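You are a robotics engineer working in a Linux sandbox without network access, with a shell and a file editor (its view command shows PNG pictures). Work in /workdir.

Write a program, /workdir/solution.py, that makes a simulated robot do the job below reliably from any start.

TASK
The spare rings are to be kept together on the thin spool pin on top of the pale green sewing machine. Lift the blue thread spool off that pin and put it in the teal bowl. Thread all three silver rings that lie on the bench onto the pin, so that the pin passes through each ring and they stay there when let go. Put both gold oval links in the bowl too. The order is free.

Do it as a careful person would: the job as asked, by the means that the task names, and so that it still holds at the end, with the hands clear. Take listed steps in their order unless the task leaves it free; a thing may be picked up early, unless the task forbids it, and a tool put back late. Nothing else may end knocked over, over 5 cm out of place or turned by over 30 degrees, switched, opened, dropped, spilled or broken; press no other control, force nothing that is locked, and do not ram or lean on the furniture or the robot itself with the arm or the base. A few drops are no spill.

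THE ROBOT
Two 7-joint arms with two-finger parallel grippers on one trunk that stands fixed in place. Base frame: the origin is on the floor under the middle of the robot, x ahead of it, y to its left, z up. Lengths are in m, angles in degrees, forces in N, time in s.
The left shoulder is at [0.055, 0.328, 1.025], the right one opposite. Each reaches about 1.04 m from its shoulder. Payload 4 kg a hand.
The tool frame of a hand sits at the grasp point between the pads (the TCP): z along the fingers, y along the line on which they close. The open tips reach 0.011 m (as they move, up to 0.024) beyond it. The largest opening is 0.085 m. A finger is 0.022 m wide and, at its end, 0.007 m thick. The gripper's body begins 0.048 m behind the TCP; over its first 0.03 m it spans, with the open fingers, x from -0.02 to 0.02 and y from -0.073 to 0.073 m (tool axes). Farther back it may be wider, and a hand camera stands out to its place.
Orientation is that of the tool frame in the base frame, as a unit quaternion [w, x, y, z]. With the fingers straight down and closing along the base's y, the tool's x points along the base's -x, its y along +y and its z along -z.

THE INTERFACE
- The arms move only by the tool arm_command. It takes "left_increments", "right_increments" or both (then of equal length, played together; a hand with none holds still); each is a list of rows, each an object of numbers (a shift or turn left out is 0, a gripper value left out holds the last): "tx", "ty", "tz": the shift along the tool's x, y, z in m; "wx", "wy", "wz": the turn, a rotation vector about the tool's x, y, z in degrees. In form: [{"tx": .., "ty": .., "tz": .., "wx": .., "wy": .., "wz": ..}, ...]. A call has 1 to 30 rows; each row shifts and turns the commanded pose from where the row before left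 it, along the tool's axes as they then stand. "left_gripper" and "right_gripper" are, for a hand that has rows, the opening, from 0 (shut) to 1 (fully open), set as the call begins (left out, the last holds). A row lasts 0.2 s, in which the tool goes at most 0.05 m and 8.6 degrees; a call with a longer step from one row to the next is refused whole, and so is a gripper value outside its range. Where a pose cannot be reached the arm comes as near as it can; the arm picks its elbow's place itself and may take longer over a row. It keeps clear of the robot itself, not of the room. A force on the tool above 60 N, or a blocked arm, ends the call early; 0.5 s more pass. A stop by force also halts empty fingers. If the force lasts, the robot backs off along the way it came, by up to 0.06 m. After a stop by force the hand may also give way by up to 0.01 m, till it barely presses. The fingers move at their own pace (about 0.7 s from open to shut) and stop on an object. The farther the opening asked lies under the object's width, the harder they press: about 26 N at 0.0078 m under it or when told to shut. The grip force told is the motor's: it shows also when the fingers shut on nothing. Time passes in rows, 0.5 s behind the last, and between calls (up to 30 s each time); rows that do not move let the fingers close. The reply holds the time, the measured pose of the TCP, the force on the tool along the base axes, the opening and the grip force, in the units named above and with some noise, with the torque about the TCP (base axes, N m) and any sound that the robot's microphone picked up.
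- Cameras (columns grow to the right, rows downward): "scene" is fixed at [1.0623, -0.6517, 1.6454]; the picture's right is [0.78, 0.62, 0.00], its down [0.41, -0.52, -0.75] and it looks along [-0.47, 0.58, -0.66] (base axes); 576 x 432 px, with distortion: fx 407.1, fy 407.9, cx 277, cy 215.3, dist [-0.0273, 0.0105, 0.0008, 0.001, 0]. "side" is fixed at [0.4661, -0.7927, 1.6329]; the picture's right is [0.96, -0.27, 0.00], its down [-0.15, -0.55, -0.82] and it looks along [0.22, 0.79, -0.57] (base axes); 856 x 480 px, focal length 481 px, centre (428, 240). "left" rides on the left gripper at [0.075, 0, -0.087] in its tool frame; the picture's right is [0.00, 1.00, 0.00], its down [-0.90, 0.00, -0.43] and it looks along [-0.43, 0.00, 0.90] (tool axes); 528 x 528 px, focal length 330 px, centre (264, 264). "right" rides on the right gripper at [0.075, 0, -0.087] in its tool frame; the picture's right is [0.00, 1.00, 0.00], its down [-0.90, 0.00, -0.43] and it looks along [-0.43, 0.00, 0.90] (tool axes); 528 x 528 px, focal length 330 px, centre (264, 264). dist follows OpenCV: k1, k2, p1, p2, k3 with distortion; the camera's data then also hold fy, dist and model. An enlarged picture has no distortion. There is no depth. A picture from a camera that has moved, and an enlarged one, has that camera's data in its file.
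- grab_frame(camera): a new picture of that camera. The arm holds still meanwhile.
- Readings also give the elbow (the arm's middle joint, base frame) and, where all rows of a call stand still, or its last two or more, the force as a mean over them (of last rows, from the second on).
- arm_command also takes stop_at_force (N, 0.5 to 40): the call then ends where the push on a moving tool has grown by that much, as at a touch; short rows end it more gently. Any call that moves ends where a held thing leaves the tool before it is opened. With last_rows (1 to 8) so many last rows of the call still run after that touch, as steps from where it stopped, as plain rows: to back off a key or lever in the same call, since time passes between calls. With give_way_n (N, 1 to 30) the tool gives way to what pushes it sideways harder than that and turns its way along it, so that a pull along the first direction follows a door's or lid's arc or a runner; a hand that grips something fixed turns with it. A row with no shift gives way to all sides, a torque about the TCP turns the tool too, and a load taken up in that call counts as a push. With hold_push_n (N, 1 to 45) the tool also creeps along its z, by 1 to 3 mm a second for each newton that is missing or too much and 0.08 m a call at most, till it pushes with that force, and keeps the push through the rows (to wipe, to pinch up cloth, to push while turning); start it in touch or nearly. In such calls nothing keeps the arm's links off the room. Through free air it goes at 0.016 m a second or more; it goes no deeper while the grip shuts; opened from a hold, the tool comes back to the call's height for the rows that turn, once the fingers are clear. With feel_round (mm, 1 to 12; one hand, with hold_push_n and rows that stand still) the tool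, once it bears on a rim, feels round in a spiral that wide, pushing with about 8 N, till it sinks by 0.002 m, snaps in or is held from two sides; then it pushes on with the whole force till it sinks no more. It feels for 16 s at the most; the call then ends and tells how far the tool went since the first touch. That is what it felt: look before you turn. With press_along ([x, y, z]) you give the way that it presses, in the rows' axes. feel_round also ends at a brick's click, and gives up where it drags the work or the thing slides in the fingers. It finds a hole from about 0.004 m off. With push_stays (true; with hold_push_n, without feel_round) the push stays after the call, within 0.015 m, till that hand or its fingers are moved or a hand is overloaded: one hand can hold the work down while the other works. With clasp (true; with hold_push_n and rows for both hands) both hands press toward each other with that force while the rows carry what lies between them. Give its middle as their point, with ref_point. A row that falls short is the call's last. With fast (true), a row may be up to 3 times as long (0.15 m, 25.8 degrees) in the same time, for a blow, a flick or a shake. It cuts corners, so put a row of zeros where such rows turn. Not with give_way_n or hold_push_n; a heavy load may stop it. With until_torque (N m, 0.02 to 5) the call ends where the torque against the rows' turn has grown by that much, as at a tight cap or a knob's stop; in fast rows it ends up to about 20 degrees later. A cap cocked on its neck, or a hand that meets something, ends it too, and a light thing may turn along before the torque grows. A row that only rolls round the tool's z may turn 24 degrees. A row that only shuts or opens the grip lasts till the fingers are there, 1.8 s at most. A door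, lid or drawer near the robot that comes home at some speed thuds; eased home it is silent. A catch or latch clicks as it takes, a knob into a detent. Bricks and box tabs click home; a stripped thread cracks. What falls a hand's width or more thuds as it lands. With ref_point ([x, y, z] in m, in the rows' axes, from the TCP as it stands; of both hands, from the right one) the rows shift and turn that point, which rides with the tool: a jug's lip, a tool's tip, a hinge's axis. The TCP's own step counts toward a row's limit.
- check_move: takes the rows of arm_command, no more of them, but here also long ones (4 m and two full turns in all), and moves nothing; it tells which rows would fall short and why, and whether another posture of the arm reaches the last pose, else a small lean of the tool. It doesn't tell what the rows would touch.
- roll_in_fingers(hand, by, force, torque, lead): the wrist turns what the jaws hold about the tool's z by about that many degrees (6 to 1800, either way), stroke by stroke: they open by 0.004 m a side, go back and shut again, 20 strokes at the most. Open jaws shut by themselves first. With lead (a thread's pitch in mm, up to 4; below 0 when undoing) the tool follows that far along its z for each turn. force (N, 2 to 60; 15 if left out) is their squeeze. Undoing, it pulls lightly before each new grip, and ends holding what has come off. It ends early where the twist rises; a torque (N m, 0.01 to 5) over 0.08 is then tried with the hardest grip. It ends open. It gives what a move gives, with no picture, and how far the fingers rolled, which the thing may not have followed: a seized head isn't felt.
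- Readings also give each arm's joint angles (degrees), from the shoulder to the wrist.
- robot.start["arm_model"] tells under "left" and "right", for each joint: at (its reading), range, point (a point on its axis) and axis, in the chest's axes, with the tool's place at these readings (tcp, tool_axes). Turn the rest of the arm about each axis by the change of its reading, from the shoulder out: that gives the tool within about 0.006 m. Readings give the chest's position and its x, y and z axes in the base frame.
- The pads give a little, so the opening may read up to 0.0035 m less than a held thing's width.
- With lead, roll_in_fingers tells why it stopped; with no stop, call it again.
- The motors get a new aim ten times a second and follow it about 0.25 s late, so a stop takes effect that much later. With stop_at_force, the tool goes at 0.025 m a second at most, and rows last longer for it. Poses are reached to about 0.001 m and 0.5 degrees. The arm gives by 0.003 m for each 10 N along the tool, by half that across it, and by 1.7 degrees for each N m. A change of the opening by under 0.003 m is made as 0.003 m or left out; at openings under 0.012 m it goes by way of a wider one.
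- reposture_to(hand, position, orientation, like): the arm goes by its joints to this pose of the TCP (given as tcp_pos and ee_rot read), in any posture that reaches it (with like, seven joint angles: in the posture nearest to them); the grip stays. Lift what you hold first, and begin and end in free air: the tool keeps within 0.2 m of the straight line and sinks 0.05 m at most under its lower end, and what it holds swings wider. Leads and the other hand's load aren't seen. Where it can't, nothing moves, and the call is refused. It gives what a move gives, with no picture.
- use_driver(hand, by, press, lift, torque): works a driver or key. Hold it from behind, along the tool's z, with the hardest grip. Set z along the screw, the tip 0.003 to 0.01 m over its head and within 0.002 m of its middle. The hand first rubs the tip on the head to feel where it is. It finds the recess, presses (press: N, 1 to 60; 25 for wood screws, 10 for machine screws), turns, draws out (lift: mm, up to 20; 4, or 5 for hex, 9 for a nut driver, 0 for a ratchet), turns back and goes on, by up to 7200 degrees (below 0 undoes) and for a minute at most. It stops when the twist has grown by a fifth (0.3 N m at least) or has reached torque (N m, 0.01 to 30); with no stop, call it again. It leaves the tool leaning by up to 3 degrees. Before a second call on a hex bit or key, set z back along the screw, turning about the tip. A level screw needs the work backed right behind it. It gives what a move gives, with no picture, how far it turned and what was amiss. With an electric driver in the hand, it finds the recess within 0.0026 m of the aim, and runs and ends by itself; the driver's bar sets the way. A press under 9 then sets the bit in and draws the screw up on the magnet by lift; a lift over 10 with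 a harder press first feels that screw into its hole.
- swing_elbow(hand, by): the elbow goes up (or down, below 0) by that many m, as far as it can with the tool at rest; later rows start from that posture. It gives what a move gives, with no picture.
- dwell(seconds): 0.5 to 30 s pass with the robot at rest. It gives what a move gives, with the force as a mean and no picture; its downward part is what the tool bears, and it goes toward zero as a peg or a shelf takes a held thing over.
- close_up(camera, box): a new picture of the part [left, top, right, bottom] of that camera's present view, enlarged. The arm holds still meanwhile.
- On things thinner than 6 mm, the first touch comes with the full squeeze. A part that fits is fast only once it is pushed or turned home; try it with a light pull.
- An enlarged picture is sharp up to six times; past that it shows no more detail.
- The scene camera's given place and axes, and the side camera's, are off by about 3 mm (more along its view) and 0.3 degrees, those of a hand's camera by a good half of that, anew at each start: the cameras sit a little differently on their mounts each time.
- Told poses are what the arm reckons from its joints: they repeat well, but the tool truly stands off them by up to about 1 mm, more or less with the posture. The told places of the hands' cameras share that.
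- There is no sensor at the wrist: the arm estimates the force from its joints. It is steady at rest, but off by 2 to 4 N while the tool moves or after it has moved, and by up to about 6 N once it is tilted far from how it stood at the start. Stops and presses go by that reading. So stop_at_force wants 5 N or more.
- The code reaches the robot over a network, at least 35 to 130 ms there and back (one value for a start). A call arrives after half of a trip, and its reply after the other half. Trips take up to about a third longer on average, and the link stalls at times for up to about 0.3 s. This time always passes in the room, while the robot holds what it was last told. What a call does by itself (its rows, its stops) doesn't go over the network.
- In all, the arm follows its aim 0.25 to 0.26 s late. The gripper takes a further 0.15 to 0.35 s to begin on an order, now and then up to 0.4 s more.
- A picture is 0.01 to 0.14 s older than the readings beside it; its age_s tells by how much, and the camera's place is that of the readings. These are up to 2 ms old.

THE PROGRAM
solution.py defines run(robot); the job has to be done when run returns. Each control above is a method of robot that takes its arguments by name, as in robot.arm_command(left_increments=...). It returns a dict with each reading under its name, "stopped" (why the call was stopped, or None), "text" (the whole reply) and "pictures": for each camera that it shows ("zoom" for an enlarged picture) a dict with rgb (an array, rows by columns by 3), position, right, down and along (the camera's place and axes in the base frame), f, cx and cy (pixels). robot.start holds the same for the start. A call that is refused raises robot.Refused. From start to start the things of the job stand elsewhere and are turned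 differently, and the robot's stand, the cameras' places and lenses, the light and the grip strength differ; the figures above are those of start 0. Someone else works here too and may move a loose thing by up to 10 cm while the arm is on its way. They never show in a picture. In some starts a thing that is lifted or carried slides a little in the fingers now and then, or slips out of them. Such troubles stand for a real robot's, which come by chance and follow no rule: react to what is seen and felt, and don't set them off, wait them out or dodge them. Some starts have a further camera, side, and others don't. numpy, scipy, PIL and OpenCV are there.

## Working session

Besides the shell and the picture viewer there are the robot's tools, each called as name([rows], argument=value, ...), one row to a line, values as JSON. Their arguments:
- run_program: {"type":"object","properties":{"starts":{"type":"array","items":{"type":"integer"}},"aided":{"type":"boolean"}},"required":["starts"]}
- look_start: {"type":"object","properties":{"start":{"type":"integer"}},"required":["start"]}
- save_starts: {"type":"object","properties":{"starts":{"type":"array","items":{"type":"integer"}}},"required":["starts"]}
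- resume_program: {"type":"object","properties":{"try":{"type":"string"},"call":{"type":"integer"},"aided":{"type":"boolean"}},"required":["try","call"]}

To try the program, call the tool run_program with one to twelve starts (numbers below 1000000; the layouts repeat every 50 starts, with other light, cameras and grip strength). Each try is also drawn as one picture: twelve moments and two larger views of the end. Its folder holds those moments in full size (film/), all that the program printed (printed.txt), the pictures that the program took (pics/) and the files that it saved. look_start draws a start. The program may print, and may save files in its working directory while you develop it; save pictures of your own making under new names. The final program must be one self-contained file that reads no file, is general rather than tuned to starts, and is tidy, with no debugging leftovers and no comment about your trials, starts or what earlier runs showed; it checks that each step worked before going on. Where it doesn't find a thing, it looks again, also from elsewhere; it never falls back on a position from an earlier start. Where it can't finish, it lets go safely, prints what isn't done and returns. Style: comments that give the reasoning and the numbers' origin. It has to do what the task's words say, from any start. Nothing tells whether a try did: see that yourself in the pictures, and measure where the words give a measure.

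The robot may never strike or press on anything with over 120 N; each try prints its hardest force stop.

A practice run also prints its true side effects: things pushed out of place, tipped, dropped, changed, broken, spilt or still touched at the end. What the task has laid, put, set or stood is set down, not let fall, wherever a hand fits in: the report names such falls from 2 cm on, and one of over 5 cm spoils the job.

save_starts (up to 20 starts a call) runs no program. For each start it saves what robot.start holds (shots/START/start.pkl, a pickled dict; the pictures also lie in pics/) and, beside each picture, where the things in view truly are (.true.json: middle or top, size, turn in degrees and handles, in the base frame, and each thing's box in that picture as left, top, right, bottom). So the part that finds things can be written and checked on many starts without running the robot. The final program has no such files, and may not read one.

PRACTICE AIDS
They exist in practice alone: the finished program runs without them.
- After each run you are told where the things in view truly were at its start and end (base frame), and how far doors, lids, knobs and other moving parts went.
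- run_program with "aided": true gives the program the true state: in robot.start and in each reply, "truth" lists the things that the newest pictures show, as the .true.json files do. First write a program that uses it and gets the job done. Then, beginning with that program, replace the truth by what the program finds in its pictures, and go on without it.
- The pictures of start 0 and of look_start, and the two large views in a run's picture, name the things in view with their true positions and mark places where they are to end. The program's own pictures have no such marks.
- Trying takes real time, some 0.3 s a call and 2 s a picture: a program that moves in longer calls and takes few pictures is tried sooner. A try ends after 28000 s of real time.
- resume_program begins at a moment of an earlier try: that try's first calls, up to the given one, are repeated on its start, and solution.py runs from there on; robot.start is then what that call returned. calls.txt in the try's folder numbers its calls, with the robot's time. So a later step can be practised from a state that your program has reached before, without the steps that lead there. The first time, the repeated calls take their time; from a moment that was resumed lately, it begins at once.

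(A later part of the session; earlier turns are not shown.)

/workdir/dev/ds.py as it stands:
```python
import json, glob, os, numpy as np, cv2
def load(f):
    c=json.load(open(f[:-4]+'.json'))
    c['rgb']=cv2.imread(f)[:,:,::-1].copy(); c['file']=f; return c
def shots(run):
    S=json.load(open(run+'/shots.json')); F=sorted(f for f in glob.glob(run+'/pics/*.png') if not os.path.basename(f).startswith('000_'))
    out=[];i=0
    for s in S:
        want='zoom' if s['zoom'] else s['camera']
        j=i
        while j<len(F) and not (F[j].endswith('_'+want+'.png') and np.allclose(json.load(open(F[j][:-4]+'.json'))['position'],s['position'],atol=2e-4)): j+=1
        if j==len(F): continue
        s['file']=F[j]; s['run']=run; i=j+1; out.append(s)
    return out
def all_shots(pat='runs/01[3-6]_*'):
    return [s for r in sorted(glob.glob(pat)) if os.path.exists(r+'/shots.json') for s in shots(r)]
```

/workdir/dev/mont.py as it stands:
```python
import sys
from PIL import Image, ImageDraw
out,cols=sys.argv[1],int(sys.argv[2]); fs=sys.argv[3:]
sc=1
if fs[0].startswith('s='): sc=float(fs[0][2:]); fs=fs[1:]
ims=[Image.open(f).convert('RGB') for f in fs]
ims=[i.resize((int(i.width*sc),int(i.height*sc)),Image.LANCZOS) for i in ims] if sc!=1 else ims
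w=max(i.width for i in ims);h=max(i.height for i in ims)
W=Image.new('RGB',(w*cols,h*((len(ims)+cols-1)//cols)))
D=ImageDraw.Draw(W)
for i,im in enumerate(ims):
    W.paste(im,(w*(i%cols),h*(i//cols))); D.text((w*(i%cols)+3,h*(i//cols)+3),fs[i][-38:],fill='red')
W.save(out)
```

```bash
cd /workdir; cat dev/p6_job.py
```

```text
# ---------------------------------------------------------------------------
# The job
# ---------------------------------------------------------------------------
class Job:
    def __init__(self, robot):
        self.arms = left, right = Arm(robot, "left"), Arm(robot, "right")
        left.partner, right.partner = right, left
        self.scout = Scout(robot, self.arms)
        self.pin_cleared = False

    @property
    def site(self):
        return self.scout.site

    def work(self):
        self.scout.find_site()
        for _ in range(2):   # the second round takes up what the first left, or the inspection found
            for kind in WANTED:
                if kind != "ring" or self.pin_is_bare():
                    self.clear_away(kind)
            self.inspect()
            if self.site.done == WANTED:
                return

    def pin_is_bare(self):
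        """Whether the spool is known to have left the pin; merely not seeing it there does not tell."""
        site = self.site
        return (self.pin_cleared or site.done["spool"]) and not any(map(site.on_pin, site.things))

    def clear_away(self, kind):
        """Put away the things of one kind, as far as they can be found and held."""
        site, loss, sought = self.site, None, False
        for _ in range(8 + 4 * WANTED[kind]):
            try:
                self.free_hands()
                if self.unaccounted(kind) and not sought:
                    self.search(kind, loss)
                loss, sought = None, True
                things = [thing for thing in site.things if thing.kind == kind and len(site.tried(thing)) < 6]
                if site.done[kind] == WANTED[kind] or not things:
                    return
                self.put_away(min(things, key=lambda thing: (thing.score < SURE, len(site.tried(thing)), -thing.score)))
            except Setback as setback:
                print(f"{kind}: {setback}")
                loss, sought = setback if isinstance(setback, Lost) else loss, False

    def unaccounted(self, kind):
        """Whether some thing of this kind is neither in its place nor clearly seen elsewhere."""
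        seen = sum(thing.kind == kind and thing.score >= SURE for thing in self.site.things)
        return self.site.done[kind] + seen < WANTED[kind]

    def search(self, kind, loss):
        """Look for a missing thing, outwards from the place where it was lost, if there is one.
        In the bowl or on the pin it hides among its like, so these come after their surroundings."""
        scout, site = self.scout, self.site

        def found_on(tour):
            for view in tour:
                scout.take_in(view, FLOORS, {"ring", "link", kind})
                if not self.unaccounted(kind):
                    return True

        if loss is None:
            found_on(scout.tour(scout.before_machine(), 0.4, 14))
        elif kind == "ring" and loss.silent and loss.place[2] > TOP_Z and apart(loss.place, site.pin) < 0.04:
            if not found_on(scout.tour(loss.place, 0.05, 2, depth=0.1)):
                site.done[kind] += 1   # it stayed up there and does not lie beside the pin, so it is round it
        else:
            tour = scout.tour(loss.place, 0.1, 10)
            if not found_on(itertools.islice(tour, 2)) and not self.fell_in_bowl(kind, loss.place):
                found_on(tour)

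    def fell_in_bowl(self, kind, place):
        """Whether a link or the spool that was lost at this place shows in the bowl. If so, it stays there."""
        site, tips = self.site, np.array([[0, 0, 0.03, 0.004]])
        if kind == "ring" or apart(place, site.bowl) > BOWL_R + 0.05 or place[2] < BENCH_Z + 0.005:
            return False
        ways = [(arm, *bowl_release(site, arm, tips, 0.04, arm.aim[:3])) for arm in self.arms]
        arm, pose, _ = min(ways, key=lambda way: way[2])
        arm.travel(site, backed(pose, 0.085), gap=0.04)
        for thing in self.scout.in_bowl(arm, kind):
            if all(thing.unlike(old) > 0.005 for old in site.in_bowl if old.kind == kind):
                print(f"{kind}: it is in the bowl, but may have fallen in instead of being set down")
                site.in_bowl.append(thing)
                site.done[kind] += 1
                return True
        return False

    def put_away(self, thing):
        site = self.site
        grasp = choose_grasp(site, self.arms, thing)
        if thing.kind != "spool" and (grasp is None or grasp.cost > 4.5):
            grasp = choose_drag(site, self.arms, thing) or grasp
        if grasp is None:
            site.tries += 3 * [(thing.centre, 0.0)]   # it gets one more chance when the others are out of the way
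            raise Setback("no hand can get at it")
        thing = self.close_in(thing, grasp)
        if grasp.draw is not None:
            self.drag(thing, grasp)
            return
        self.lift(thing, grasp)
        if thing.kind == "ring":
            self.onto_pin(grasp.arm, thing, grasp.pose)
        else:
            self.into_bowl(grasp.arm, thing)
        site.done[thing.kind] += 1

    def close_in(self, thing, grasp):
        """Bring the fingers down to the thing. It is looked at twice on the way, as someone
        may move it; gives it as last seen."""
        arm = grasp.arm
        arm.travel(self.site, look_pose(grasp.pose), gap=max(grasp.opening, 0.03))   # shut fingers would hide it
        thing = self.correct(thing, grasp)
        if grasp.opening < 0.03:
            arm.set_gap(grasp.opening)
        # The second look is from as near as the fingers can still move sideways.
        share = 0.45 if thing.kind == "spool" else 0.15
        arm.way_out = [look_pose(grasp.pose)]
        arm.move(grasp.pose + share * (look_pose(grasp.pose) - grasp.pose), step=0.02)
        arm.sync()
        if grasp.draw is None:
            thing = self.correct(thing, grasp)
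        self.site.tries.append((thing.centre, grasp.pose[3]))
        # The tips must bear on the surface even if the hand is 2 mm off. The arm gives by 0.4 mm for each newton.
        arm.feel(shifted(grasp.pose, -0.0035 * UP), force=12)
        return thing

    def correct(self, thing, grasp):
        """Fit the grasp to what the camera shows now, and give the thing as seen."""
        site, seen = self.site, self.scout.sight(grasp.arm, thing)
        if seen is None:
            site.tries.append((thing.centre, grasp.pose[3]))
            raise Lost("it is not where it was seen", thing.centre)
        turn = 0 if seen.upright else wrap(bearing(seen.axis) - bearing(thing.axis), 180)
        if apart(seen.centre, thing.centre) > 0.01 or abs(turn) > 15 or seen.upright != thing.upright:
            raise Setback("it lies otherwise than was thought")
        grasp.pose += (grasp_pose(seen, grasp.pose[3] + turn, grasp.pose[4], grasp.width)
                       - grasp_pose(thing, *grasp.pose[3:], grasp.width))
        if not site.on_pin(seen) and approach_room(site, seen, grasp.pose, grasp.opening) < -0.001:
            raise Setback("something is in the hand's way")
        return seen

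    def drag(self, thing, drag):
        site, arm = self.site, drag.arm
        site.forget(thing)
        arm.feel(shifted(drag.pose, drag.draw - 0.001 * UP), force=15)
        thing.centre = thing.centre + (arm.aim - drag.pose)[:3] * [1, 1, 0]
        arm.way_out = [shifted(arm.aim, 0.012 * UP), look_pose(arm.aim)]
        arm.back_out()
        arm.set_gap(0.04)
        if not self.scout.sight(arm, thing):
            raise Lost("it did not follow the fingers", thing.centre)

    def lift(self, thing, grasp):
        site, arm, pose = self.site, grasp.arm, grasp.pose
        gap = arm.set_gap(grasp.width - SQUEEZE)
        site.forget(thing)
        # The pads give 3.5 mm at most. But a ring that reads over 1 mm too narrow is
        # probably caught off its middle, from where it would spring out on the way.
        give = 0.0012 if thing.kind == "ring" and len(site.tried(thing)) < 3 else 0.004
        if not -give < gap - grasp.width < 0.004:
            arm.set_gap(grasp.opening)
            raise Lost(f"the jaws shut to {gap * 1000:.0f} mm and do not have it", thing.centre)
        arm.load = held_balls(thing, pose)
        if site.on_pin(thing):
            arm.sync()   # the pin has drawn the hand to its line
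            arm.way_out = [shifted(arm.aim, SPOOL_LIFT * UP)]
            arm.move(*arm.way_out, step=0.008)
            self.pin_cleared = True
        else:
            arm.move(shifted(pose, 0.03 * UP), step=0.015)
        arm.way_out = []

    def lower(self, arm, thing, pose):
        """Let the thing down the last bit by feel. Gives how far short of pose the hand was stopped."""
        try:
            return arm.feel(pose)
        except Lost as loss:   # from this low it comes to no harm; the camera will show where it went
            print(f"{thing.kind}: {loss} just over its place")
            return 0

    def reach_bowl(self, arm):
        """Carry the load to the bowl and see that this is still there. Gives the pose to let go in."""
        site = self.site
        for _ in range(4):
            bowl = site.bowl
            pose, cost = bowl_release(site, arm, arm.load, arm.gap + LET_GO, arm.load_place())
            if not np.isfinite(cost):
                raise Setback("the hand does not get into the bowl")
            arm.travel(site, beside_bowl(site, arm.load, pose[3]))
            if self.scout.see_bowl(self.scout.picture(arm)):
                if apart(site.bowl, bowl) < 0.012:
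                    return shifted(pose, site.bowl - bowl)
            elif not self.scout.seek_bowl():
                break
        raise Setback("the bowl is not where it was seen")

    def into_bowl(self, arm, thing):
        site, pose = self.site, self.reach_bowl(arm)
        slide, opening = room_to_slide(arm, pose), arm.gap + LET_GO
        arm.way_out = [backed(pose, 0.085)]
        arm.move(*bowl_entry(site, arm, pose, slide), step=0.02)
        if self.lower(arm, thing, pose) > 0.016 + slide:   # more than the links would account for
            raise Setback("the hand meets something before it is down in the bowl")
        arm.set_gap(opening)
        arm.back_out()
        inside = self.scout.in_bowl(arm, thing.kind)
        if not inside or apart(pose[:3], site.bowl) > 0.04:
            raise Lost("it does not show in the bowl", pose[:3])
        site.in_bowl.append(inside[0])

    def onto_pin(self, arm, ring, pose):
        site = self.site
        over, down, _ = threading_poses(site, arm, ring, pose)
        # The last stretch is level, with the ring's far side 7 mm over the pin's tip.
        before, near = (shifted(over, 0.004 * UP - back * heading(over[3])) for back in (0.045, 0.013))
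        arm.travel(site, before, near, over)
        arm.way_out = [over, before]
        if self.lower(arm, ring, shifted(down, -0.001 * UP)) > (over - down)[2] - 0.015:
            raise Setback("it does not pass over the pin")
        arm.set_gap(ring.width + 0.014)
        clear = shifted(arm.aim, 0.006 * UP)
        arm.way_out = [clear, shifted(backed(clear, 0.06), 0.03 * UP)]
        arm.back_out()
        # A stack is dark inside, so its top ring scores less than a lone one; nothing else up there gets over 0.35.
        if not any(map(site.on_pin, find(self.scout.picture(arm), "ring", site.stack_top(), 0.02, least=0.4))):
            raise Lost("it does not show round the pin", site.stack_top())

    def free_hands(self):
        """Back out of any tight place, lay down what is still held, and unwind the joints."""
        for arm in self.arms:
            arm.back_out()
            if arm.load is not None:
                pose = resting_pose(self.site, arm)
                try:
                    arm.travel(self.site, shifted(pose, 0.03 * UP))
                except Stuck:   # then straight down, on whatever is there
                    pose = shifted(arm.aim, (pose - arm.aim)[2] * UP)
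                arm.feel(shifted(pose, -0.002 * UP))
                place, arm.way_out = arm.load_place(), [look_pose(arm.aim)]
                arm.set_gap(arm.gap + LET_GO)
                raise Lost("it had to be laid down on the way", place)
            if arm.wound():
                arm.park(self.site)

    def inspect(self):
        """Look over the bench and the machine afresh: what lies loose there is not in its place."""
        scout, site = self.scout, self.site
        self.settle(self.free_hands)
        site.things, site.tries = [thing for thing in site.things if thing.kind in ("rosette", "spool")], []
        for view in scout.tour(scout.before_machine(), 0.25, 3):
            scout.take_in(view, FLOORS)
        for kind in WANTED:
            loose = sum(thing.kind == kind and thing.score >= SURE for thing in site.things)
            site.done[kind] = max(0, min(site.done[kind], WANTED[kind] - loose))
        if not scout.seek_bowl():
            site.done.update(link=0, spool=0)

    def settle(self, step):
        """Do a step that has to be got through, also if it takes a few attempts."""
        for _ in range(4):
            try:
                return step()
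            except Setback as setback:
                print(setback)

    def leave(self):
        """Take the hands clear, and say how far the job got."""
        if self.site is not None:
            self.settle(self.free_hands)
            for arm in self.arms:
                self.settle(lambda: arm.park(self.site))
        done = dict.fromkeys(WANTED, 0) if self.site is None else self.site.done
        undone = [f"{WANTED[kind] - done[kind]} {kind}(s) not {'on the pin' if kind == 'ring' else 'in the bowl'}"
                  for kind in WANTED if done[kind] < WANTED[kind]]
        print("Not done: " + "; ".join(undone) if undone else "Done: spool and links in the bowl, rings on the pin.")


def run(robot):
    job = Job(robot)
    try:
        job.work()
    except Setback as setback:
        print(setback)
    finally:
        job.leave()
```

```bash
cd /workdir; P=runs/052_start708/pics; python3 dev/mont.py /tmp/m1.png 3 s=0.8 $P/109_right.png $P/129_right.png $P/148_right.png $P/163_right.png $P/165_right.png $P/167_right.png $P/169_right.png $P/172_right.png $P/174_right.png; ls $P | tail -30; ls runs/052_start708/film
```

```text
109_right.json
109_right.png
117_right.json
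117_right.png
119_right.json
119_right.png
129_right.json
129_right.png
137_right.json
137_right.png
139_right.json
139_right.png
148_right.json
148_right.png
150_right.json
150_right.png
152_right.json
152_right.png
163_right.json
163_right.png
165_right.json
165_right.png
167_right.json
167_right.png
169_right.json
169_right.png
172_right.json
172_right.png
174_right.json
174_right.png
00_0s.png
01_27s.png
02_51s.png
03_74s.png
04_98s.png
05_121s.png
06_159s.png
07_195s.png
08_230s.png
09_273s.png
10_341s.png
11_381s.png
```

```bash
cd /workdir; cat dev/p5_scout.py
```

```text
# ---------------------------------------------------------------------------
# Looking about
# ---------------------------------------------------------------------------
class Scout:
    """Takes the hands' cameras where they are needed, and notes in the site what they show."""

    def __init__(self, robot, arms):
        self.robot, self.arms, self.site = robot, arms, None
        self.mounts = {arm: View(robot.start["pictures"][arm.hand], on_hand=True)   # in the tool frame
                       .moved(arm.axes.T, -arm.aim[:3] @ arm.axes) for arm in arms}
        self.camera_places = {arm: [] for arm in arms}

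    def picture(self, arm):
        """A new picture of the hand's camera. Its told place may be off by more than the
        3 mm that a grasp on a ring forgives, so it is placed by what it shows of the fingers."""
        view = View(self.robot.grab_frame(camera=arm.hand)["pictures"][arm.hand], on_hand=True)
        mount, places, gap = self.mounts[arm], self.camera_places[arm], arm.read("finger_gap")
        if arm.load is None and gap > 0.035:   # open, with nothing pressing on the pads
            mount.colour = view.colour
            place, score = camera_place(mount, gap)
            if score > 0.55:   # such fits agree within 0.4 mm; before a dark background they score less
                places.append(place)
        if places:
            view.origin = arm.read("tcp_pos") + arm.measured_axes() @ np.median(places, axis=0)
        return view

    def overviews(self):
        """New pictures of the fixed cameras."""
        return [View(self.robot.grab_frame(camera=name)["pictures"][name])
                for name in self.robot.start["pictures"] if name not in ("left", "right")]

    def find_site(self):
        """Find the machine roughly with the fixed cameras, then from close by, and the things before it."""
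        views = [View(picture) for name, picture in self.robot.start["pictures"].items()
                 if name not in ("left", "right")]
        site, score = find_machine(views)
        for arm in self.arms:
            arm.move(shifted(arm.aim, (arm.parking - arm.aim)[2] * UP))
            arm.take_posture()
        if score < 0.55:   # other green furniture scores up to 0.5, so look again, also from the hands
            views = self.overviews()
            for arm, azimuth in itertools.product(self.arms, (-25, 25)):
                arm.move(pose_for(arm.shoulder + 0.55 * heading(azimuth) + 0.22 * UP, azimuth, 42))
                views.append(self.picture(arm))
                arm.move(arm.parking)
            site, score = find_machine(views)
        if score < 0.4:
            raise Setback("the sewing machine is not to be seen")
        self.site = site
        close = list(self.tour(self.before_machine(), 0.25, 3))
        site, score = find_machine(close, site)
        if score < 0.6:
            site, score = find_machine(views + close)
        if score < 0.5:
            raise Setback("what looked like the sewing machine is not one from close by")
        self.site = site
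        for view in close:
            self.take_in(view)
        site.note(Thing("spool", site.pin + (TOP_Z + SPOOL_H / 2) * UP, UP))   # as the task says; seen before the grasp
        if site.bowl is None and not self.seek_bowl():
            raise Setback("the bowl is not to be seen")

    def before_machine(self):
        """Over the middle of the open bench between the robot and the machine."""
        return self.site.base([-0.18, 0, PIN_TOP_Z])

    def clearness(self, view, points, margin=30):
        """From 0 to 1, how well the view shows a thing at each point, with so many pixels round it.
        At 0.4 m a link's wire is three pixels wide; at 0.75 m, or at a low angle, it blurs away."""
        sight = view.origin - points
        distance = np.linalg.norm(sight, axis=-1)
        plain = (sight[:, 2] > 0.5 * distance) & view.shows(points, margin) & ~self.site.hides(view.origin, points)
        return np.clip((0.75 - distance) / 0.35, 0, 1) * plain

    def outlooks(self, arm):
        """Easy poses in the open from which the arm's camera can look at the bench."""
        site = self.site
        u, v, z, turn, tilt = grid(np.arange(-0.45, 0, 0.1), np.arange(-0.55, 0.5, 0.1), (0.98, 1.08, 1.18),
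                                   (-40, 0, 40), (15, 30, 45))
        points = site.base(np.column_stack([u, v, z]))
        poses = pose_for(points, arm.facing(points) + turn, tilt)
        poses = poses[(arm.strain(poses) < 0.5) & ((site.inside_bench(points) > 0.08) | (arm.load is None))]
        return poses[site.clearance(poses, arm.balls(FULL_GAP)) > 0.05]

    def tour(self, place, spread, count, depth=1.0, margin=30):
        """Up to count pictures, each from where it shows most of what is still unseen round
        place and down to depth under it. A hand that holds something is the one that looks."""
        spots = self.site.spots()
        under = (spots[:, 2] < place[2] + 0.01) & (spots[:, 2] > place[2] - depth)
        interest = under / (1 + (apart(spots, place) / spread) ** 2) ** 2
        arms = [arm for arm in self.arms if arm.load is not None] or self.arms
        outlooks = [(arm, pose) for arm in arms for pose in self.outlooks(arm)]
        shown = np.array([self.clearness(self.mounts[arm].moved(tool_axes(*pose[3:]), pose[:3]), spots, margin)
                          for arm, pose in outlooks])
        for _ in range(count if outlooks else 0):
            ways = np.array([np.linalg.norm((pose - arm.aim)[:3]) for arm, pose in outlooks])
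            best = np.argmax(shown @ interest / (1 + 0.3 * ways))
            arm, pose = outlooks[best]
            try:
                arm.travel(self.site, pose, gap=FULL_GAP if arm.load is None else None)
            except Stuck:
                pass
            else:
                interest *= 1 - 0.9 * shown[best]
                yield self.picture(arm)
            shown[best] = 0

    def rims(self, view, middle, half, least):
        """Where the foot of the bowl is, if the view shows its rim within half of middle."""
        rims = find_loops(view, "bowl", middle, half, lambda point: self.site.floor_under(point) == BENCH_Z, least)
        return [rim.centre - BOWL_H * UP for rim in rims[:1]]

    def see_bowl(self, view):
        """Note where a hand's view shows the bowl. Says whether it does."""
        middle = view.point_at(view.middle * [1, 0.75], BENCH_Z + BOWL_H)
        feet = self.rims(view, middle, min(0.45, 1.3 * np.linalg.norm(middle - view.origin)), 0.55)
        if feet:
            self.site.bowl = feet[0]
        return bool(feet)

    def seek_bowl(self):
        """Look for the bowl where it was last, or where a fixed camera shows something
        like it, and then all over the bench. Says whether it was found."""
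        hints, middle = [self.site.bowl], self.site.base([0, 0, BENCH_Z + BOWL_H])
        if self.site.bowl is None:
            hints = [foot for view in self.overviews() for foot in self.rims(view, middle, 0.6, 0.3)]
        tours = [(hint + BOWL_H * UP, 0.04, 2) for hint in hints] + [(self.before_machine(), 0.6, 16)]
        return any(self.see_bowl(view) for tour in tours for view in self.tour(*tour, margin=90))

    def take_in(self, view, floors=(BENCH_Z,), kinds=("ring", "link")):
        """Note the bowl, and the things of these kinds that lie loose on these surfaces."""
        site = self.site
        self.see_bowl(view)
        spots = site.spots()
        spots = spots[self.clearness(view, spots) > 0]

        def loose(points, kind, floor):
            free = (site.floor_under(points) == floor) & ~site.hides(view.origin, points)
            free &= box_distance(site.local(points), FITTINGS) > 0
            sight = view.origin - points
            for level in range(site.done["ring"] + 1) if kind == "ring" and floor == TOP_Z else ():
                # Seen at a slant, a ring high on the stack seems to lie beside the pin.
                free &= apart(points + sight / sight[..., 2:] * 2 * RING_WIRE * level, site.pin) > 0.016
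            for other in site.things:   # a rosette has a ring in its middle and is blue round that
                if other.kind == "rosette" != kind:
                    free &= apart(points, other.centre) > (0.05 if kind == "spool" else 0.03)
            return free

        for floor in floors:
            shown = spots[np.abs(spots[:, 2] - floor) < 0.01, :2]
            if len(shown):
                foot, half = np.append((shown.min(0) + shown.max(0)) / 2, floor), np.ptp(shown, axis=0) / 2 + 0.05
                for kind in ("rosette", *kinds) if floor == BENCH_Z else kinds:
                    least = 0.7 if kind == "spool" else SEEN   # a piece of the blue rosette gets up to 0.62
                    for thing in find(view, kind, foot, half, lambda points: loose(points, kind, floor), least)[::-1]:
                        site.note(thing)

    def in_bowl(self, arm, kind):
        """The things of a kind that the hand's camera shows in the bowl. The spool rests on the
        links, often at a slant, and then agrees less well; but nothing else in there is blue."""
        view = self.picture(arm)
        foot, least = (BOWL_FLOOR + 0.003, 0.25) if kind == "spool" else (BOWL_FLOOR, SEEN)
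        return find(view, kind, self.site.bowl + foot * UP, 0.025, least=least) if self.see_bowl(view) else []

    def sight(self, arm, thing):
        """The thing as the hand's camera shows it now, or None. It takes the place of what was noted."""
        site, view = self.site, self.picture(arm)
        self.take_in(view)
        site.forget(thing)
        found = find(view, thing.kind, thing.centre - thing.half_height * UP, 0.025)
        seen = min(found, key=thing.unlike, default=None)
        if seen:
            seen.score = max(seen.score, thing.score)
            site.note(seen)
            if seen.kind == "spool" and site.on_pin(seen):   # its bore tells best where the pin is
                site.pin = seen.centre * [1, 1, 0]
        return seen
```

```bash
cd /workdir; cat dev/p4_see.py
```

```text
# ---------------------------------------------------------------------------
# Seeing. Each thing has a known shape and rests on a known surface, so it is found
# by trying places for it and scoring, up to 1, how well the picture agrees.
#
# Colours are logarithms, so that shade leaves them alone and a colour cast only
# shifts them: brightness, blue over yellow, and green over red. Measured:
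#           wood    ring    link    machine   bowl's rim   thread
#   blue   -0.54   -0.11   -0.84     0.00       0.13        0.55
#   green  -0.21   -0.03   -0.26     0.12       0.28        0.30
# ---------------------------------------------------------------------------
LIGHT, BLUE, GREEN = range(3)
# Half axes of a loop, and how far beside it the background is read.
LOOPS = {"ring": (RING_R, RING_R, 0.007), "link": (LINK_A, LINK_B, 0.0055), "bowl": (BOWL_R, BOWL_R, 0.009),
         "bore": (0.007, 0.007, 0.005), "rosette": (0.040, 0.040, 0.030)}
SEEN = 0.5    # the least score that is worth a closer look
SURE = 0.66   # grain, shadows and the rosettes' ribbons stay under this


class View:
    """A picture with its camera."""

    def __init__(self, picture, on_hand=False):
        self.on_hand = on_hand
        self.origin = np.array(picture["position"], float)
        self.axes = np.column_stack([picture[name] for name in ("right", "down", "along")])
        self.focal = np.array([picture["f"], picture.get("fy", picture["f"])])
        self.middle = np.array([picture["cx"], picture["cy"]]) - 0.5
        self.radial = picture.get("dist", (0, 0))[:2]   # the other terms stay under a pixel
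        logs = np.log(cv2.GaussianBlur(np.asarray(picture["rgb"], np.float32), (0, 0), 0.6) + 10)
        self.colour = np.dstack([logs.mean(2), logs[..., 2] - logs[..., :2].mean(2), logs[..., 1] - logs[..., 0]])

    def moved(self, turn, shift):
        """The view with its camera turned by this matrix about the origin, and then shifted."""
        view = copy.copy(self)
        view.origin, view.axes = turn @ self.origin + shift, turn @ self.axes
        return view

    def pixels(self, points):
        local = (points - self.origin) @ self.axes
        flat = local[..., :2] / np.maximum(local[..., 2:], 0.01)
        square = np.minimum((flat ** 2).sum(-1, keepdims=True), 2)
        return flat * (1 + self.radial[0] * square + self.radial[1] * square ** 2) * self.focal + self.middle

    def shows(self, points, margin=0):
        pixels = self.pixels(points)
        # A hand's own fingers fill its picture from 5 degrees under the middle on, but for a strip between them.
        across, down = np.moveaxis((pixels + [0, margin] - self.middle) / self.focal, -1, 0)
        fingers = (down > 0.09) & ((np.abs(across) > 0.1) | (down > 0.45)) & self.on_hand
        return ((pixels > margin) & (pixels + margin < self.colour.shape[1::-1])).all(-1) & ~fingers

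    def point_at(self, pixel, height):
        ray = self.axes @ [*((pixel - self.middle) / self.focal), 1]
        return self.origin + ray * (height - self.origin[2]) / min(ray[2], -0.01)

    def sample(self, points):
        """The colours at a table of points, channel by channel."""
        pixels = self.pixels(points).astype(np.float32)
        colours = cv2.remap(self.colour, pixels, None, cv2.INTER_LINEAR, borderMode=cv2.BORDER_REPLICATE)
        return np.ascontiguousarray(np.moveaxis(colours, -1, 0))


def level_grid(middle, half, pitch):
    """A table of points round middle, out to half along x and y."""
    x, y = (np.arange(-count, count + 1) * pitch for count in np.ceil(np.broadcast_to(half, 2) / pitch))
    return middle + np.stack(np.broadcast_arrays(x[:, None], y, 0), -1)


def peak_weights(scores, depth=0.02):
    """Weights for a mean over the top of a peak, which is steadier than its very best place."""
    weights = np.maximum(scores - scores.max() + depth, 0)
    return weights / weights.sum()


def eased(contrast, half):
    """From 0 towards 1 as a contrast grows; 0.5 at half."""
    contrast = np.maximum(contrast, 0)
    return contrast / (contrast + half)


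def camera_place(view, gap):
    """Where a hand's camera truly sits, and the score for that, from a view in the tool frame.
    The finger tips are darker and greyer than the bench; their inner and upper edges are
    sought. The corners are cut, so the upper ones lie at x = 8.5 mm and not at 11."""
    half, tip, error = gap / 2, tip_reach(gap), np.zeros(3)
    edges = [edge for side in (-1, 1) for share in np.linspace(-1, 1, 6) for edge in (   # a point, and a step out
        ((0.0065 * share, side * half, tip), (0, -side * 0.0005, 0)),
        ((0.0085, side * (half + 0.0035 + 0.0025 * share), tip), (0.0006, 0, 0)))]
    points, out = np.moveaxis(np.array(edges), 1, 0)
    for reach, count in ((0.008, 21), (0.001, 11)):
        errors = error + np.column_stack(grid(*3 * [np.linspace(-reach, reach, count)])) @ view.axes.T
        contrast = view.sample(points + out - errors[:, None]) - view.sample(points - out - errors[:, None])
        scores = eased(contrast[LIGHT] - contrast[BLUE], 0.4).mean(1)
        error = peak_weights(scores, 0.01) @ errors
    return view.origin + error, scores.max()


def loop_evidence(kind, inner, wire, outer):
    """How far a spot looks like a piece of the loop, from its colour and those on its two sides.
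    Each contrast is measured by about half of what a blurred camera leaves of it."""
    if kind == "link":   # gold is yellower than anything that it can lie on
        return eased(np.minimum(inner[BLUE], outer[BLUE]) - wire[BLUE], 0.08)
    if kind == "bore":   # a standing spool's evenly wooden top, round the dark hole of 7 mm
        hole = wire[LIGHT] - inner[LIGHT] - 2 * np.abs(wire - outer).sum(0)
        return eased(hole, 0.2) * (outer[BLUE] < -0.25)
    if kind == "rosette":   # red or blue pleats round a white button
        return np.float32(((wire[BLUE] > 0.3) | (wire[GREEN] < -0.42)) & (np.hypot(*inner[BLUE:]) < 0.3))
    if kind == "bowl":   # teal against the white inside; the outer wall is teal too
        teal = np.minimum(wire[GREEN] - inner[GREEN], wire[GREEN] - outer[GREEN] + 0.15)
        return eased(teal, 0.06) * (inner[BLUE] > -0.3) * (inner[LIGHT] > 4.3)
    # A ring differs from what lies on both sides of it, and that is one and the same surface.
    ridge = np.tensordot(np.float32([0.15, 1, 4]), (wire - inner) * (wire - outer), 1)
    step = np.hypot(*(inner - outer)[BLUE:])
    tint = np.hypot(*wire[BLUE:]) - np.maximum(np.hypot(*outer[BLUE:]), 0.2)   # and it is greyer than that
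    return eased(np.sqrt(np.maximum(ridge, 0)) - 0.5 * step - np.maximum(tint, 0), 0.1)


def loop_scores(view, kind, middle, half, pitch, yaws):
    """The places round middle, and for each yaw the score of a level loop at each of them."""
    a, b, aside = LOOPS[kind]
    places = level_grid(middle, half, pitch)
    patch = view.sample(level_grid(middle, np.add(half, a + aside + 2 * pitch), pitch))
    if kind == "bowl":   # its rim is 3 mm wide and as much out of round
        patch[GREEN] = ndimage.maximum_filter(patch[GREEN], round(0.0045 / pitch))
    margin = (np.array(patch.shape[1:]) - places.shape[:2]) // 2

    def beside(offset):
        x, y = margin + np.round([offset.real / pitch, offset.imag / pitch]).astype(int)
        return patch[:, x:x + places.shape[0], y:y + places.shape[1]]

    turn = np.radians(np.arange(0, 360, 18))
    wire, normal = a * np.cos(turn) + 1j * b * np.sin(turn), np.exp(1j * np.arctan2(a * np.sin(turn), b * np.cos(turn)))
    return places, np.array([
        sum(loop_evidence(kind, *(beside((point + side * aside * out) * spin) for side in (-1, 0, 1)))
            for point, out in zip(wire, normal)) / len(turn) for spin in np.exp(1j * np.radians(yaws))])


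def find_loops(view, kind, middle, half, allowed=lambda points: True, least=SEEN):
    """Rings, links or bowls' rims at the height of middle and within half of it, the best first."""
    yaws = np.arange(0.0, 180, 15) if kind == "link" else np.zeros(1)
    places, scores = loop_scores(view, kind, middle, half, 0.0015, yaws)
    peaks = (scores == ndimage.maximum_filter(scores, (5, 13, 13), mode=("wrap", "nearest", "nearest")))
    peaks = np.argwhere(peaks & (scores > 0.8 * least) & view.shows(places))
    found = []
    for turn, x, y in sorted(peaks, key=lambda peak: -scores[tuple(peak)]):
        rough = Thing(kind, places[x, y], heading(yaws[turn]) if kind == "link" else UP)
        if not allowed(rough.centre) or any(rough.unlike(thing) < 0.012 for thing in found):
            continue
        fine_yaws = yaws[turn] + (np.arange(-12, 13, 3) if kind == "link" else np.zeros(1))
        near, fine = loop_scores(view, kind, places[x, y], 0.005, 0.0005, fine_yaws)
        weights = peak_weights(fine)
        axis = heading(weights.sum((1, 2)) @ fine_yaws) if kind == "link" else UP
        if fine.max() > least:
            found.append(Thing(kind, np.tensordot(weights.sum(0), near, 2), axis, fine.max()))
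    return sorted(found, key=lambda thing: -thing.score)


def spool_scores(view, centres, axis):
    """Scores for a spool with this axis: blue all over the near side of its thread, which is 29 mm
    thick and 35 mm long, but not just beside that, nor on its flanges. What is only a little
    blue, as the bowl's rim that may hide a part of it, hardly counts against either."""
    sight = view.origin - centres
    side = np.cross(axis, sight)
    side /= np.linalg.norm(side, axis=-1, keepdims=True)
    front, end = np.cross(side, axis), np.sign(sight @ axis)[:, None] * axis

    def bluer(than, radius, angles, lengths):
        angle, length = grid(np.radians(angles), lengths)
        spots = np.column_stack([radius * np.cos(angle), radius * np.sin(angle), length])
        blue = view.sample(centres[:, None] + spots @ np.stack([front, side, end], 1))[BLUE]
        return np.tanh((blue - than) / 0.15).mean(1)

    # The near flange stands out by 1.5 mm and hides a strip of the thread.
    strip = min(0.0015 * np.median(np.abs(sight @ axis) / (sight * front).sum(-1)), 0.006)
    thread = bluer(0.1, 0.0145, (-62, -35, 0, 35, 62), (-0.0155, -0.008, 0, 0.007, 0.016 - strip))
    beside = bluer(0.3, 0.0165, (-90, 90), (-0.014, -0.007, 0, 0.007, 0.014))
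    flanges = bluer(0.3, SPOOL_R, (-62, -35, 0, 35, 62), (-0.020, 0.020))
    terms = np.array([thread, -beside, -flanges])   # a blue ribbon or the ink pad meets two of the three
    return (3 * terms.min(0) + terms.mean(0)) / 4


def find_spools(view, foot, half, allowed, least):
    """The best place for the spool, standing or lying on the surface on which foot is.
    From straight above, a standing one shows its bore and no blue."""
    bores = find_loops(view, "bore", foot + SPOOL_H * UP, half, allowed, SURE)
    found = [Thing("spool", bore.centre - SPOOL_H / 2 * UP, UP, bore.score) for bore in bores]
    for axis in [UP, *heading(np.arange(0.0, 180, 10))]:
        spool = Thing("spool", foot, axis, 0)
        places = level_grid(foot + spool.half_height * UP, half, 0.003)
        places = places[ndimage.maximum_filter(view.sample(places)[BLUE], 9) > 0.25]
        places = places[view.shows(places) & allowed(places)][:30000]
        if len(places):
            near = level_grid(places[spool_scores(view, places, axis).argmax()], 0.005, 0.0005).reshape(-1, 3)
            scores = spool_scores(view, near, axis)
            spool.centre, spool.score = peak_weights(scores) @ near, scores.max()
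            found.append(spool)
    return sorted((spool for spool in found if spool.score > least), key=lambda spool: -spool.score)[:1]


def find(view, kind, foot, half, allowed=lambda points: True, least=SEEN):
    """Things of a kind that rest at the height of foot, within half of it."""
    if kind == "spool":
        return find_spools(view, foot, half, allowed, least)
    return find_loops(view, kind, foot + Thing(kind, foot, UP).half_height * UP, half, allowed, least)


def greenness(view):
    """For each pixel, from -1 for wood to 1 for the machine. The yellowest quarter of a picture is
    wood, which tells the camera's cast. What is dark is the cabinet or a finger, and counts for nothing."""
    light, blue, green = np.moveaxis(view.colour, -1, 0)
    wood = np.median(green[blue <= np.percentile(blue, 25)])
    return np.clip((green - wood - 0.16) / 0.12, -1, 1.0 * (light > np.clip(np.median(light) - 0.4, 4.3, 4.6)))


def likely_sites(views):
    """A few rough sites within reach, with the machine's front to the robot, at
    which the views show green in the middle of its parts and wood round its bed."""
    distance, azimuth, turn = grid(np.arange(0.5, 1.3, 0.03), np.arange(-110, 111, 2), np.arange(-75, 76, 15))
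    pins, yaws = distance[:, None] * heading(azimuth), azimuth + turn
    inside = [box.reshape(3, 2).mean(1) + [0, share * np.ptp(box[2:4]), 0]
              for box in MACHINE for share in (-0.35, 0, 0.35)]
    around = [(u, v, BENCH_Z) for u in (-0.14, 0, 0.14) for v in (-0.15, 0, 0.2, 0.35) if u or not 0 <= v < 0.3]
    scores = np.zeros(len(pins))
    for view in views:
        green = cv2.blur(greenness(view), (5, 5))
        for sign, probes in ((1, inside), (-1, around)):
            for u, v, z in probes:
                pixels = view.pixels(pins + u * heading(yaws) + v * heading(yaws + 90) + z * UP)
                scores += sign * ndimage.map_coordinates(green, pixels.T[::-1], order=0) / len(probes)
    for _ in range(5):
        best = np.argmax(scores)
        yield Site(pins[best], yaws[best])
        scores[(apart(pins, pins[best]) < 0.1) & (np.abs(yaws - yaws[best]) < 25)] = -np.inf


def find_machine(views, guess=None):
    """The site at which the machine's outline is pale green within and not green
    round about, and its score. A guess is refined; without one, it is sought."""
    corners = np.array([list(itertools.product(*box.reshape(3, 2))) for box in MACHINE])
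    wider = corners + 0.04 * np.sign(corners - corners.mean(1, keepdims=True)) * [1, 1, 0.5]
    greens, middle = [greenness(view) for view in views], MACHINE[0, 2:4].mean()

    def site_at(place):   # place holds the bed's middle and the yaw, which hardly affect each other
        return Site(place[:2] - middle * heading(place[2] + 90)[:2], place[2])

    def score(site):
        if abs(wrap(site.yaw - bearing(site.pin))) > 80:   # from afar it looks much the same when turned round
            return -1
        sums, areas = np.zeros(2), np.full(2, 1000.0)   # a mere sliver is to score low
        for view, green in zip(views, greens):
            zones = np.zeros(green.shape, np.uint8)
            for zone, boxes in enumerate((wider, corners), 1):
                for box in view.pixels(site.base(boxes)):
                    cv2.fillConvexPoly(zones, cv2.convexHull((16 * box).astype(np.int32)), zone, shift=4)
            for zone in (0, 1):
                values = green[zones == zone + 1]
                sums[zone], areas[zone] = sums[zone] + values.sum(), areas[zone] + len(values)
        return np.diff(sums / areas)[0] / 2

    def refined(site):
        place = np.array([*site.base([0, middle, 0])[:2], site.yaw])
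        for size in (1, 0.3):
            simplex = place + size * np.vstack([np.zeros(3), np.diag([0.02, 0.02, 6])])
            place = optimize.minimize(lambda place: -score(site_at(place)), place, method="Nelder-Mead", options={
                "initial_simplex": simplex, "maxfev": 80}).x
        return site_at(place)

    site = max(map(refined, [guess] if guess else likely_sites(views)), key=score)
    return site, score(site)
```

View /tmp/m1.png

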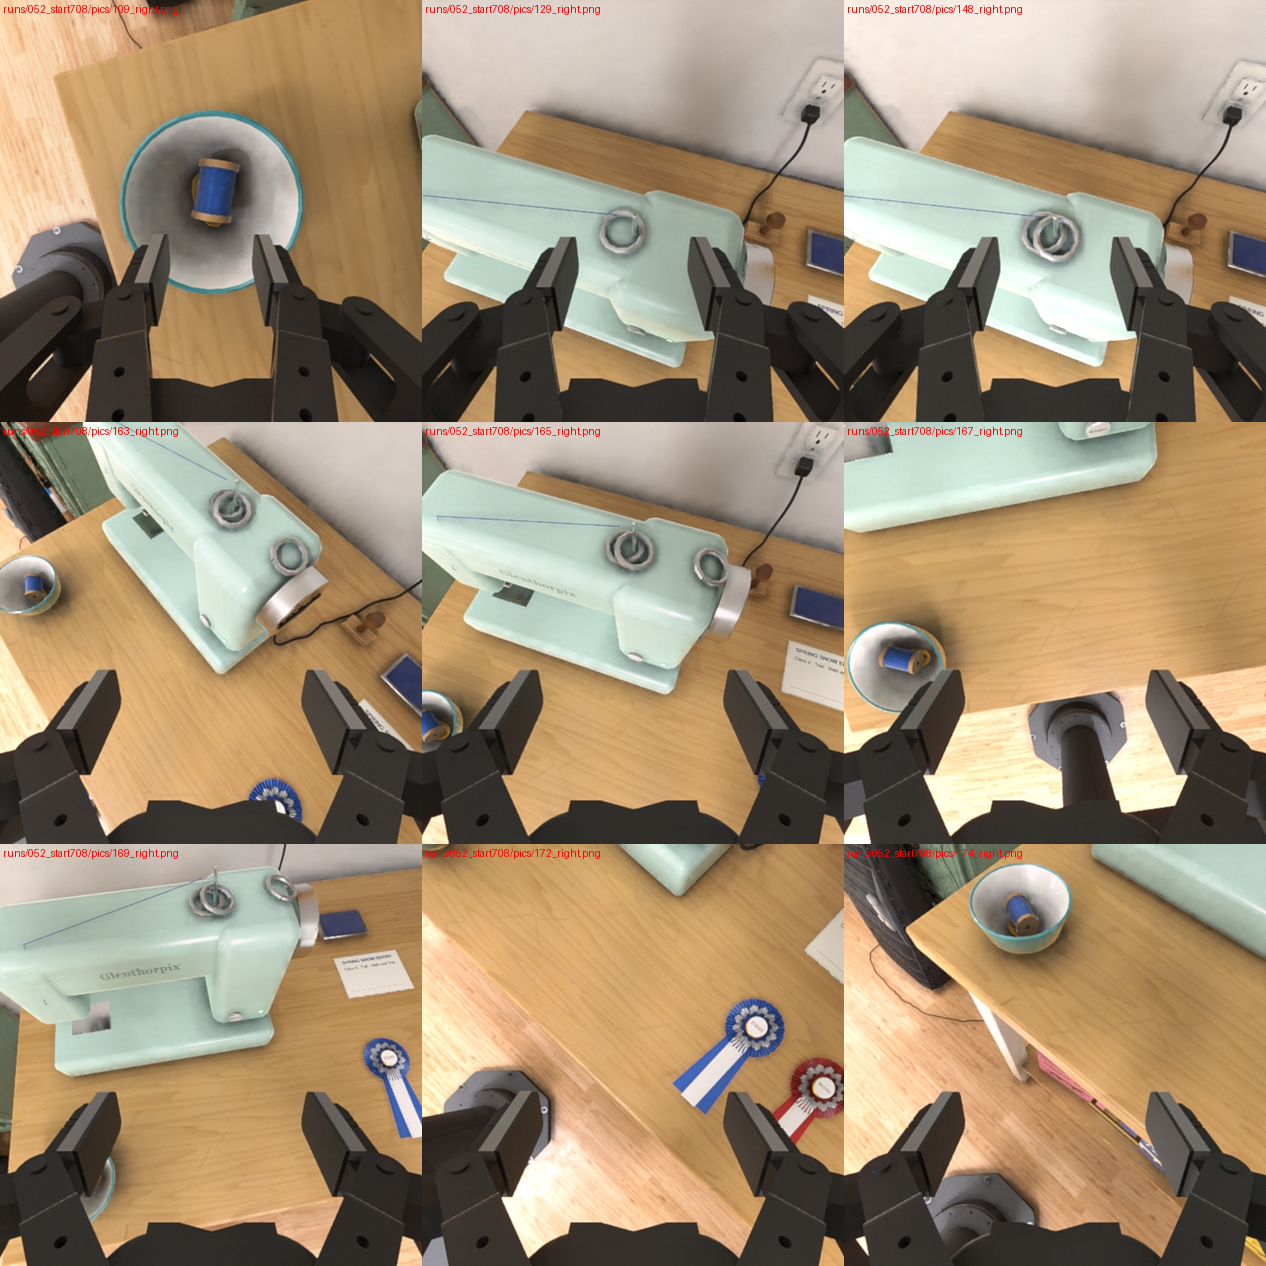

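```bash
cd /workdir; cat dev/t_fine.py | head -40; echo ------; cat dev/t_top.py | head -60; echo -----; cat dev/t_stack.py | head -60
```

```text
import sys,glob,json,re,pickle,os
exec(open('/workdir/dev/final_v4.py').read())
from PIL import Image
def load(f):
    j=json.load(open(f[:-4]+'.json')); j['rgb']=np.array(Image.open(f).convert('RGB')); return j
num=lambda s:np.array(re.findall(r'-?\d+\.?\d*(?:e[-+]?\d+)?',s),float)
def cases():
    out=[]
    for r in sorted(glob.glob('/workdir/runs/04[0-3]*')+glob.glob('/workdir/runs/05[01]*')):
        if not os.path.exists(r+'/log.txt'): continue
        F=[f for f in sorted(glob.glob(r+'/pics/*.png')) if not f.split('/')[-1].startswith('000') and ('left' in f or 'right' in f)]
        L=open(r+'/log.txt').read().split('\n'); k=-1
        if sum(' picture ' in l for l in L)!=len(F): print('skip',r); continue
        for l in L:
            if ' picture ' in l: k+=1; pose=num(l.split('[')[2].split(']')[0])
            if ' sight ' in l and 'err [' in l and 'spool' not in l:
                kind=l.split('sight ')[1].split()[0]; c=num(l.split('[')[2].split(']')[0]); e=num(l.split('err [')[1])
                if abs(c[2]-0.803)<0.003 and np.hypot(*e[:2])<6: out.append((r[-12:],F[k],kind,c,e,pose))
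    return out
if __name__=='__main__':
    C=cases(); print(len(C)); print(json.load(open(C[0][1][:-4]+'.json')))
    pickle.dump(C,open('/tmp/fine.pkl','wb'))
    for kind in('ring','link'):
      for near in (0,1):
        for hand in('left','right'):
            E=np.array([[c[4]@heading(c[5][3]),c[4]@heading(c[5][3]+90),*c[4][:2]] for c in C if c[2]==kind and (c[5][2]<0.86)==near and hand in c[1]])
            print(kind,'near' if near else 'far',hand,len(E),'ahead side x y mean',E.mean(0).round(2),'sd',E.std(0).round(2))
------
import numpy as np; np.set_printoptions(suppress=True,linewidth=170)
import sys,time,collections; sys.path.insert(0,'dev')
from ds import *
for p in ('p1_geom','p4_see'): exec(open(f'dev/{p}.py').read())
A=all_shots('runs/01[34]_*')
pins={s['run']:t for s in A for t in s['truth'] if t['name']=='spool pin'}
last=None
for s in A:
    if s['tag'] not in ('after pin ring','after pin zoom','pre spool') or not s['truth']: continue
    v=View(load(s['file']),True); site=Site(pins[s['run']]['top'],pins[s['run']]['yaw']+90)
    T=[t['centre'] for t in s['truth'] if t['name']=='harness ring' and t['centre'][2]>1]
    z=max([t[2] for t in T]+[1.073])
    F=find_loops(v,'ring',site.pin+z*UP,0.05 if s['zoom'] else 0.2,lambda p: box_distance(site.local(p),MACHINE)<0.02,least=0.2)
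    if s['run']!=last: print(); print(s['run'][5:],end=' '); last=s['run']
    print('|',len(T),' '.join('%.2f@%.0f'%(f.score,np.linalg.norm((f.centre-site.pin)[:2])*1000) for f in F[:2]),end=' ')
-----
import numpy as np; np.set_printoptions(suppress=True,linewidth=170)
import sys,time,collections; sys.path.insert(0,'dev')
from ds import *
for p in ('p1_geom','p4_see'): exec(open(f'dev/{p}.py').read())
A=all_shots('runs/02[27]_*')
pins={s['run']:t for s in A for t in s['truth'] if t['name']=='spool pin'}
last=None; crops=[]
for s in A:
    if not s['truth'] or s['run'] not in pins or np.linalg.norm(np.array(s['position'])-pins[s['run']]['top'])>0.27: continue
    v=View(load(s['file']),True); site=Site(pins[s['run']]['top'],pins[s['run']]['yaw']+90)
    T=[t['centre'] for t in s['truth'] if t['name']=='harness ring' and t['centre'][2]>1]
    if not T or not v.shows(site.pin+1.08*UP,margin=70): continue
    z=max([t[2] for t in T]+[1.073])
    F=find_loops(v,'ring',site.pin+z*UP,0.02,least=0.2)
    if s['run']!=last: print(); print(s['run'][5:],end=' '); last=s['run']
    print('|',len(T),' '.join('%.2f@%.0f'%(f.score,np.linalg.norm((f.centre-site.pin)[:2])*1000) for f in F[:2]),end=' ')
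    if len(T)==3:
        c=v.pixels(site.pin+z*UP).astype(int); im=cv2.imread(s['file'])
        crops.append(cv2.resize(im[max(c[1]-70,0):c[1]+70,c[0]-70:c[0]+70],(280,280),interpolation=cv2.INTER_CUBIC))
crops=crops[:15]
while len(crops)%5: crops.append(crops[0]*0)
cv2.imwrite('/tmp/stack.png',np.vstack([np.hstack(crops[i:i+5]) for i in range(0,len(crops),5)]))
```

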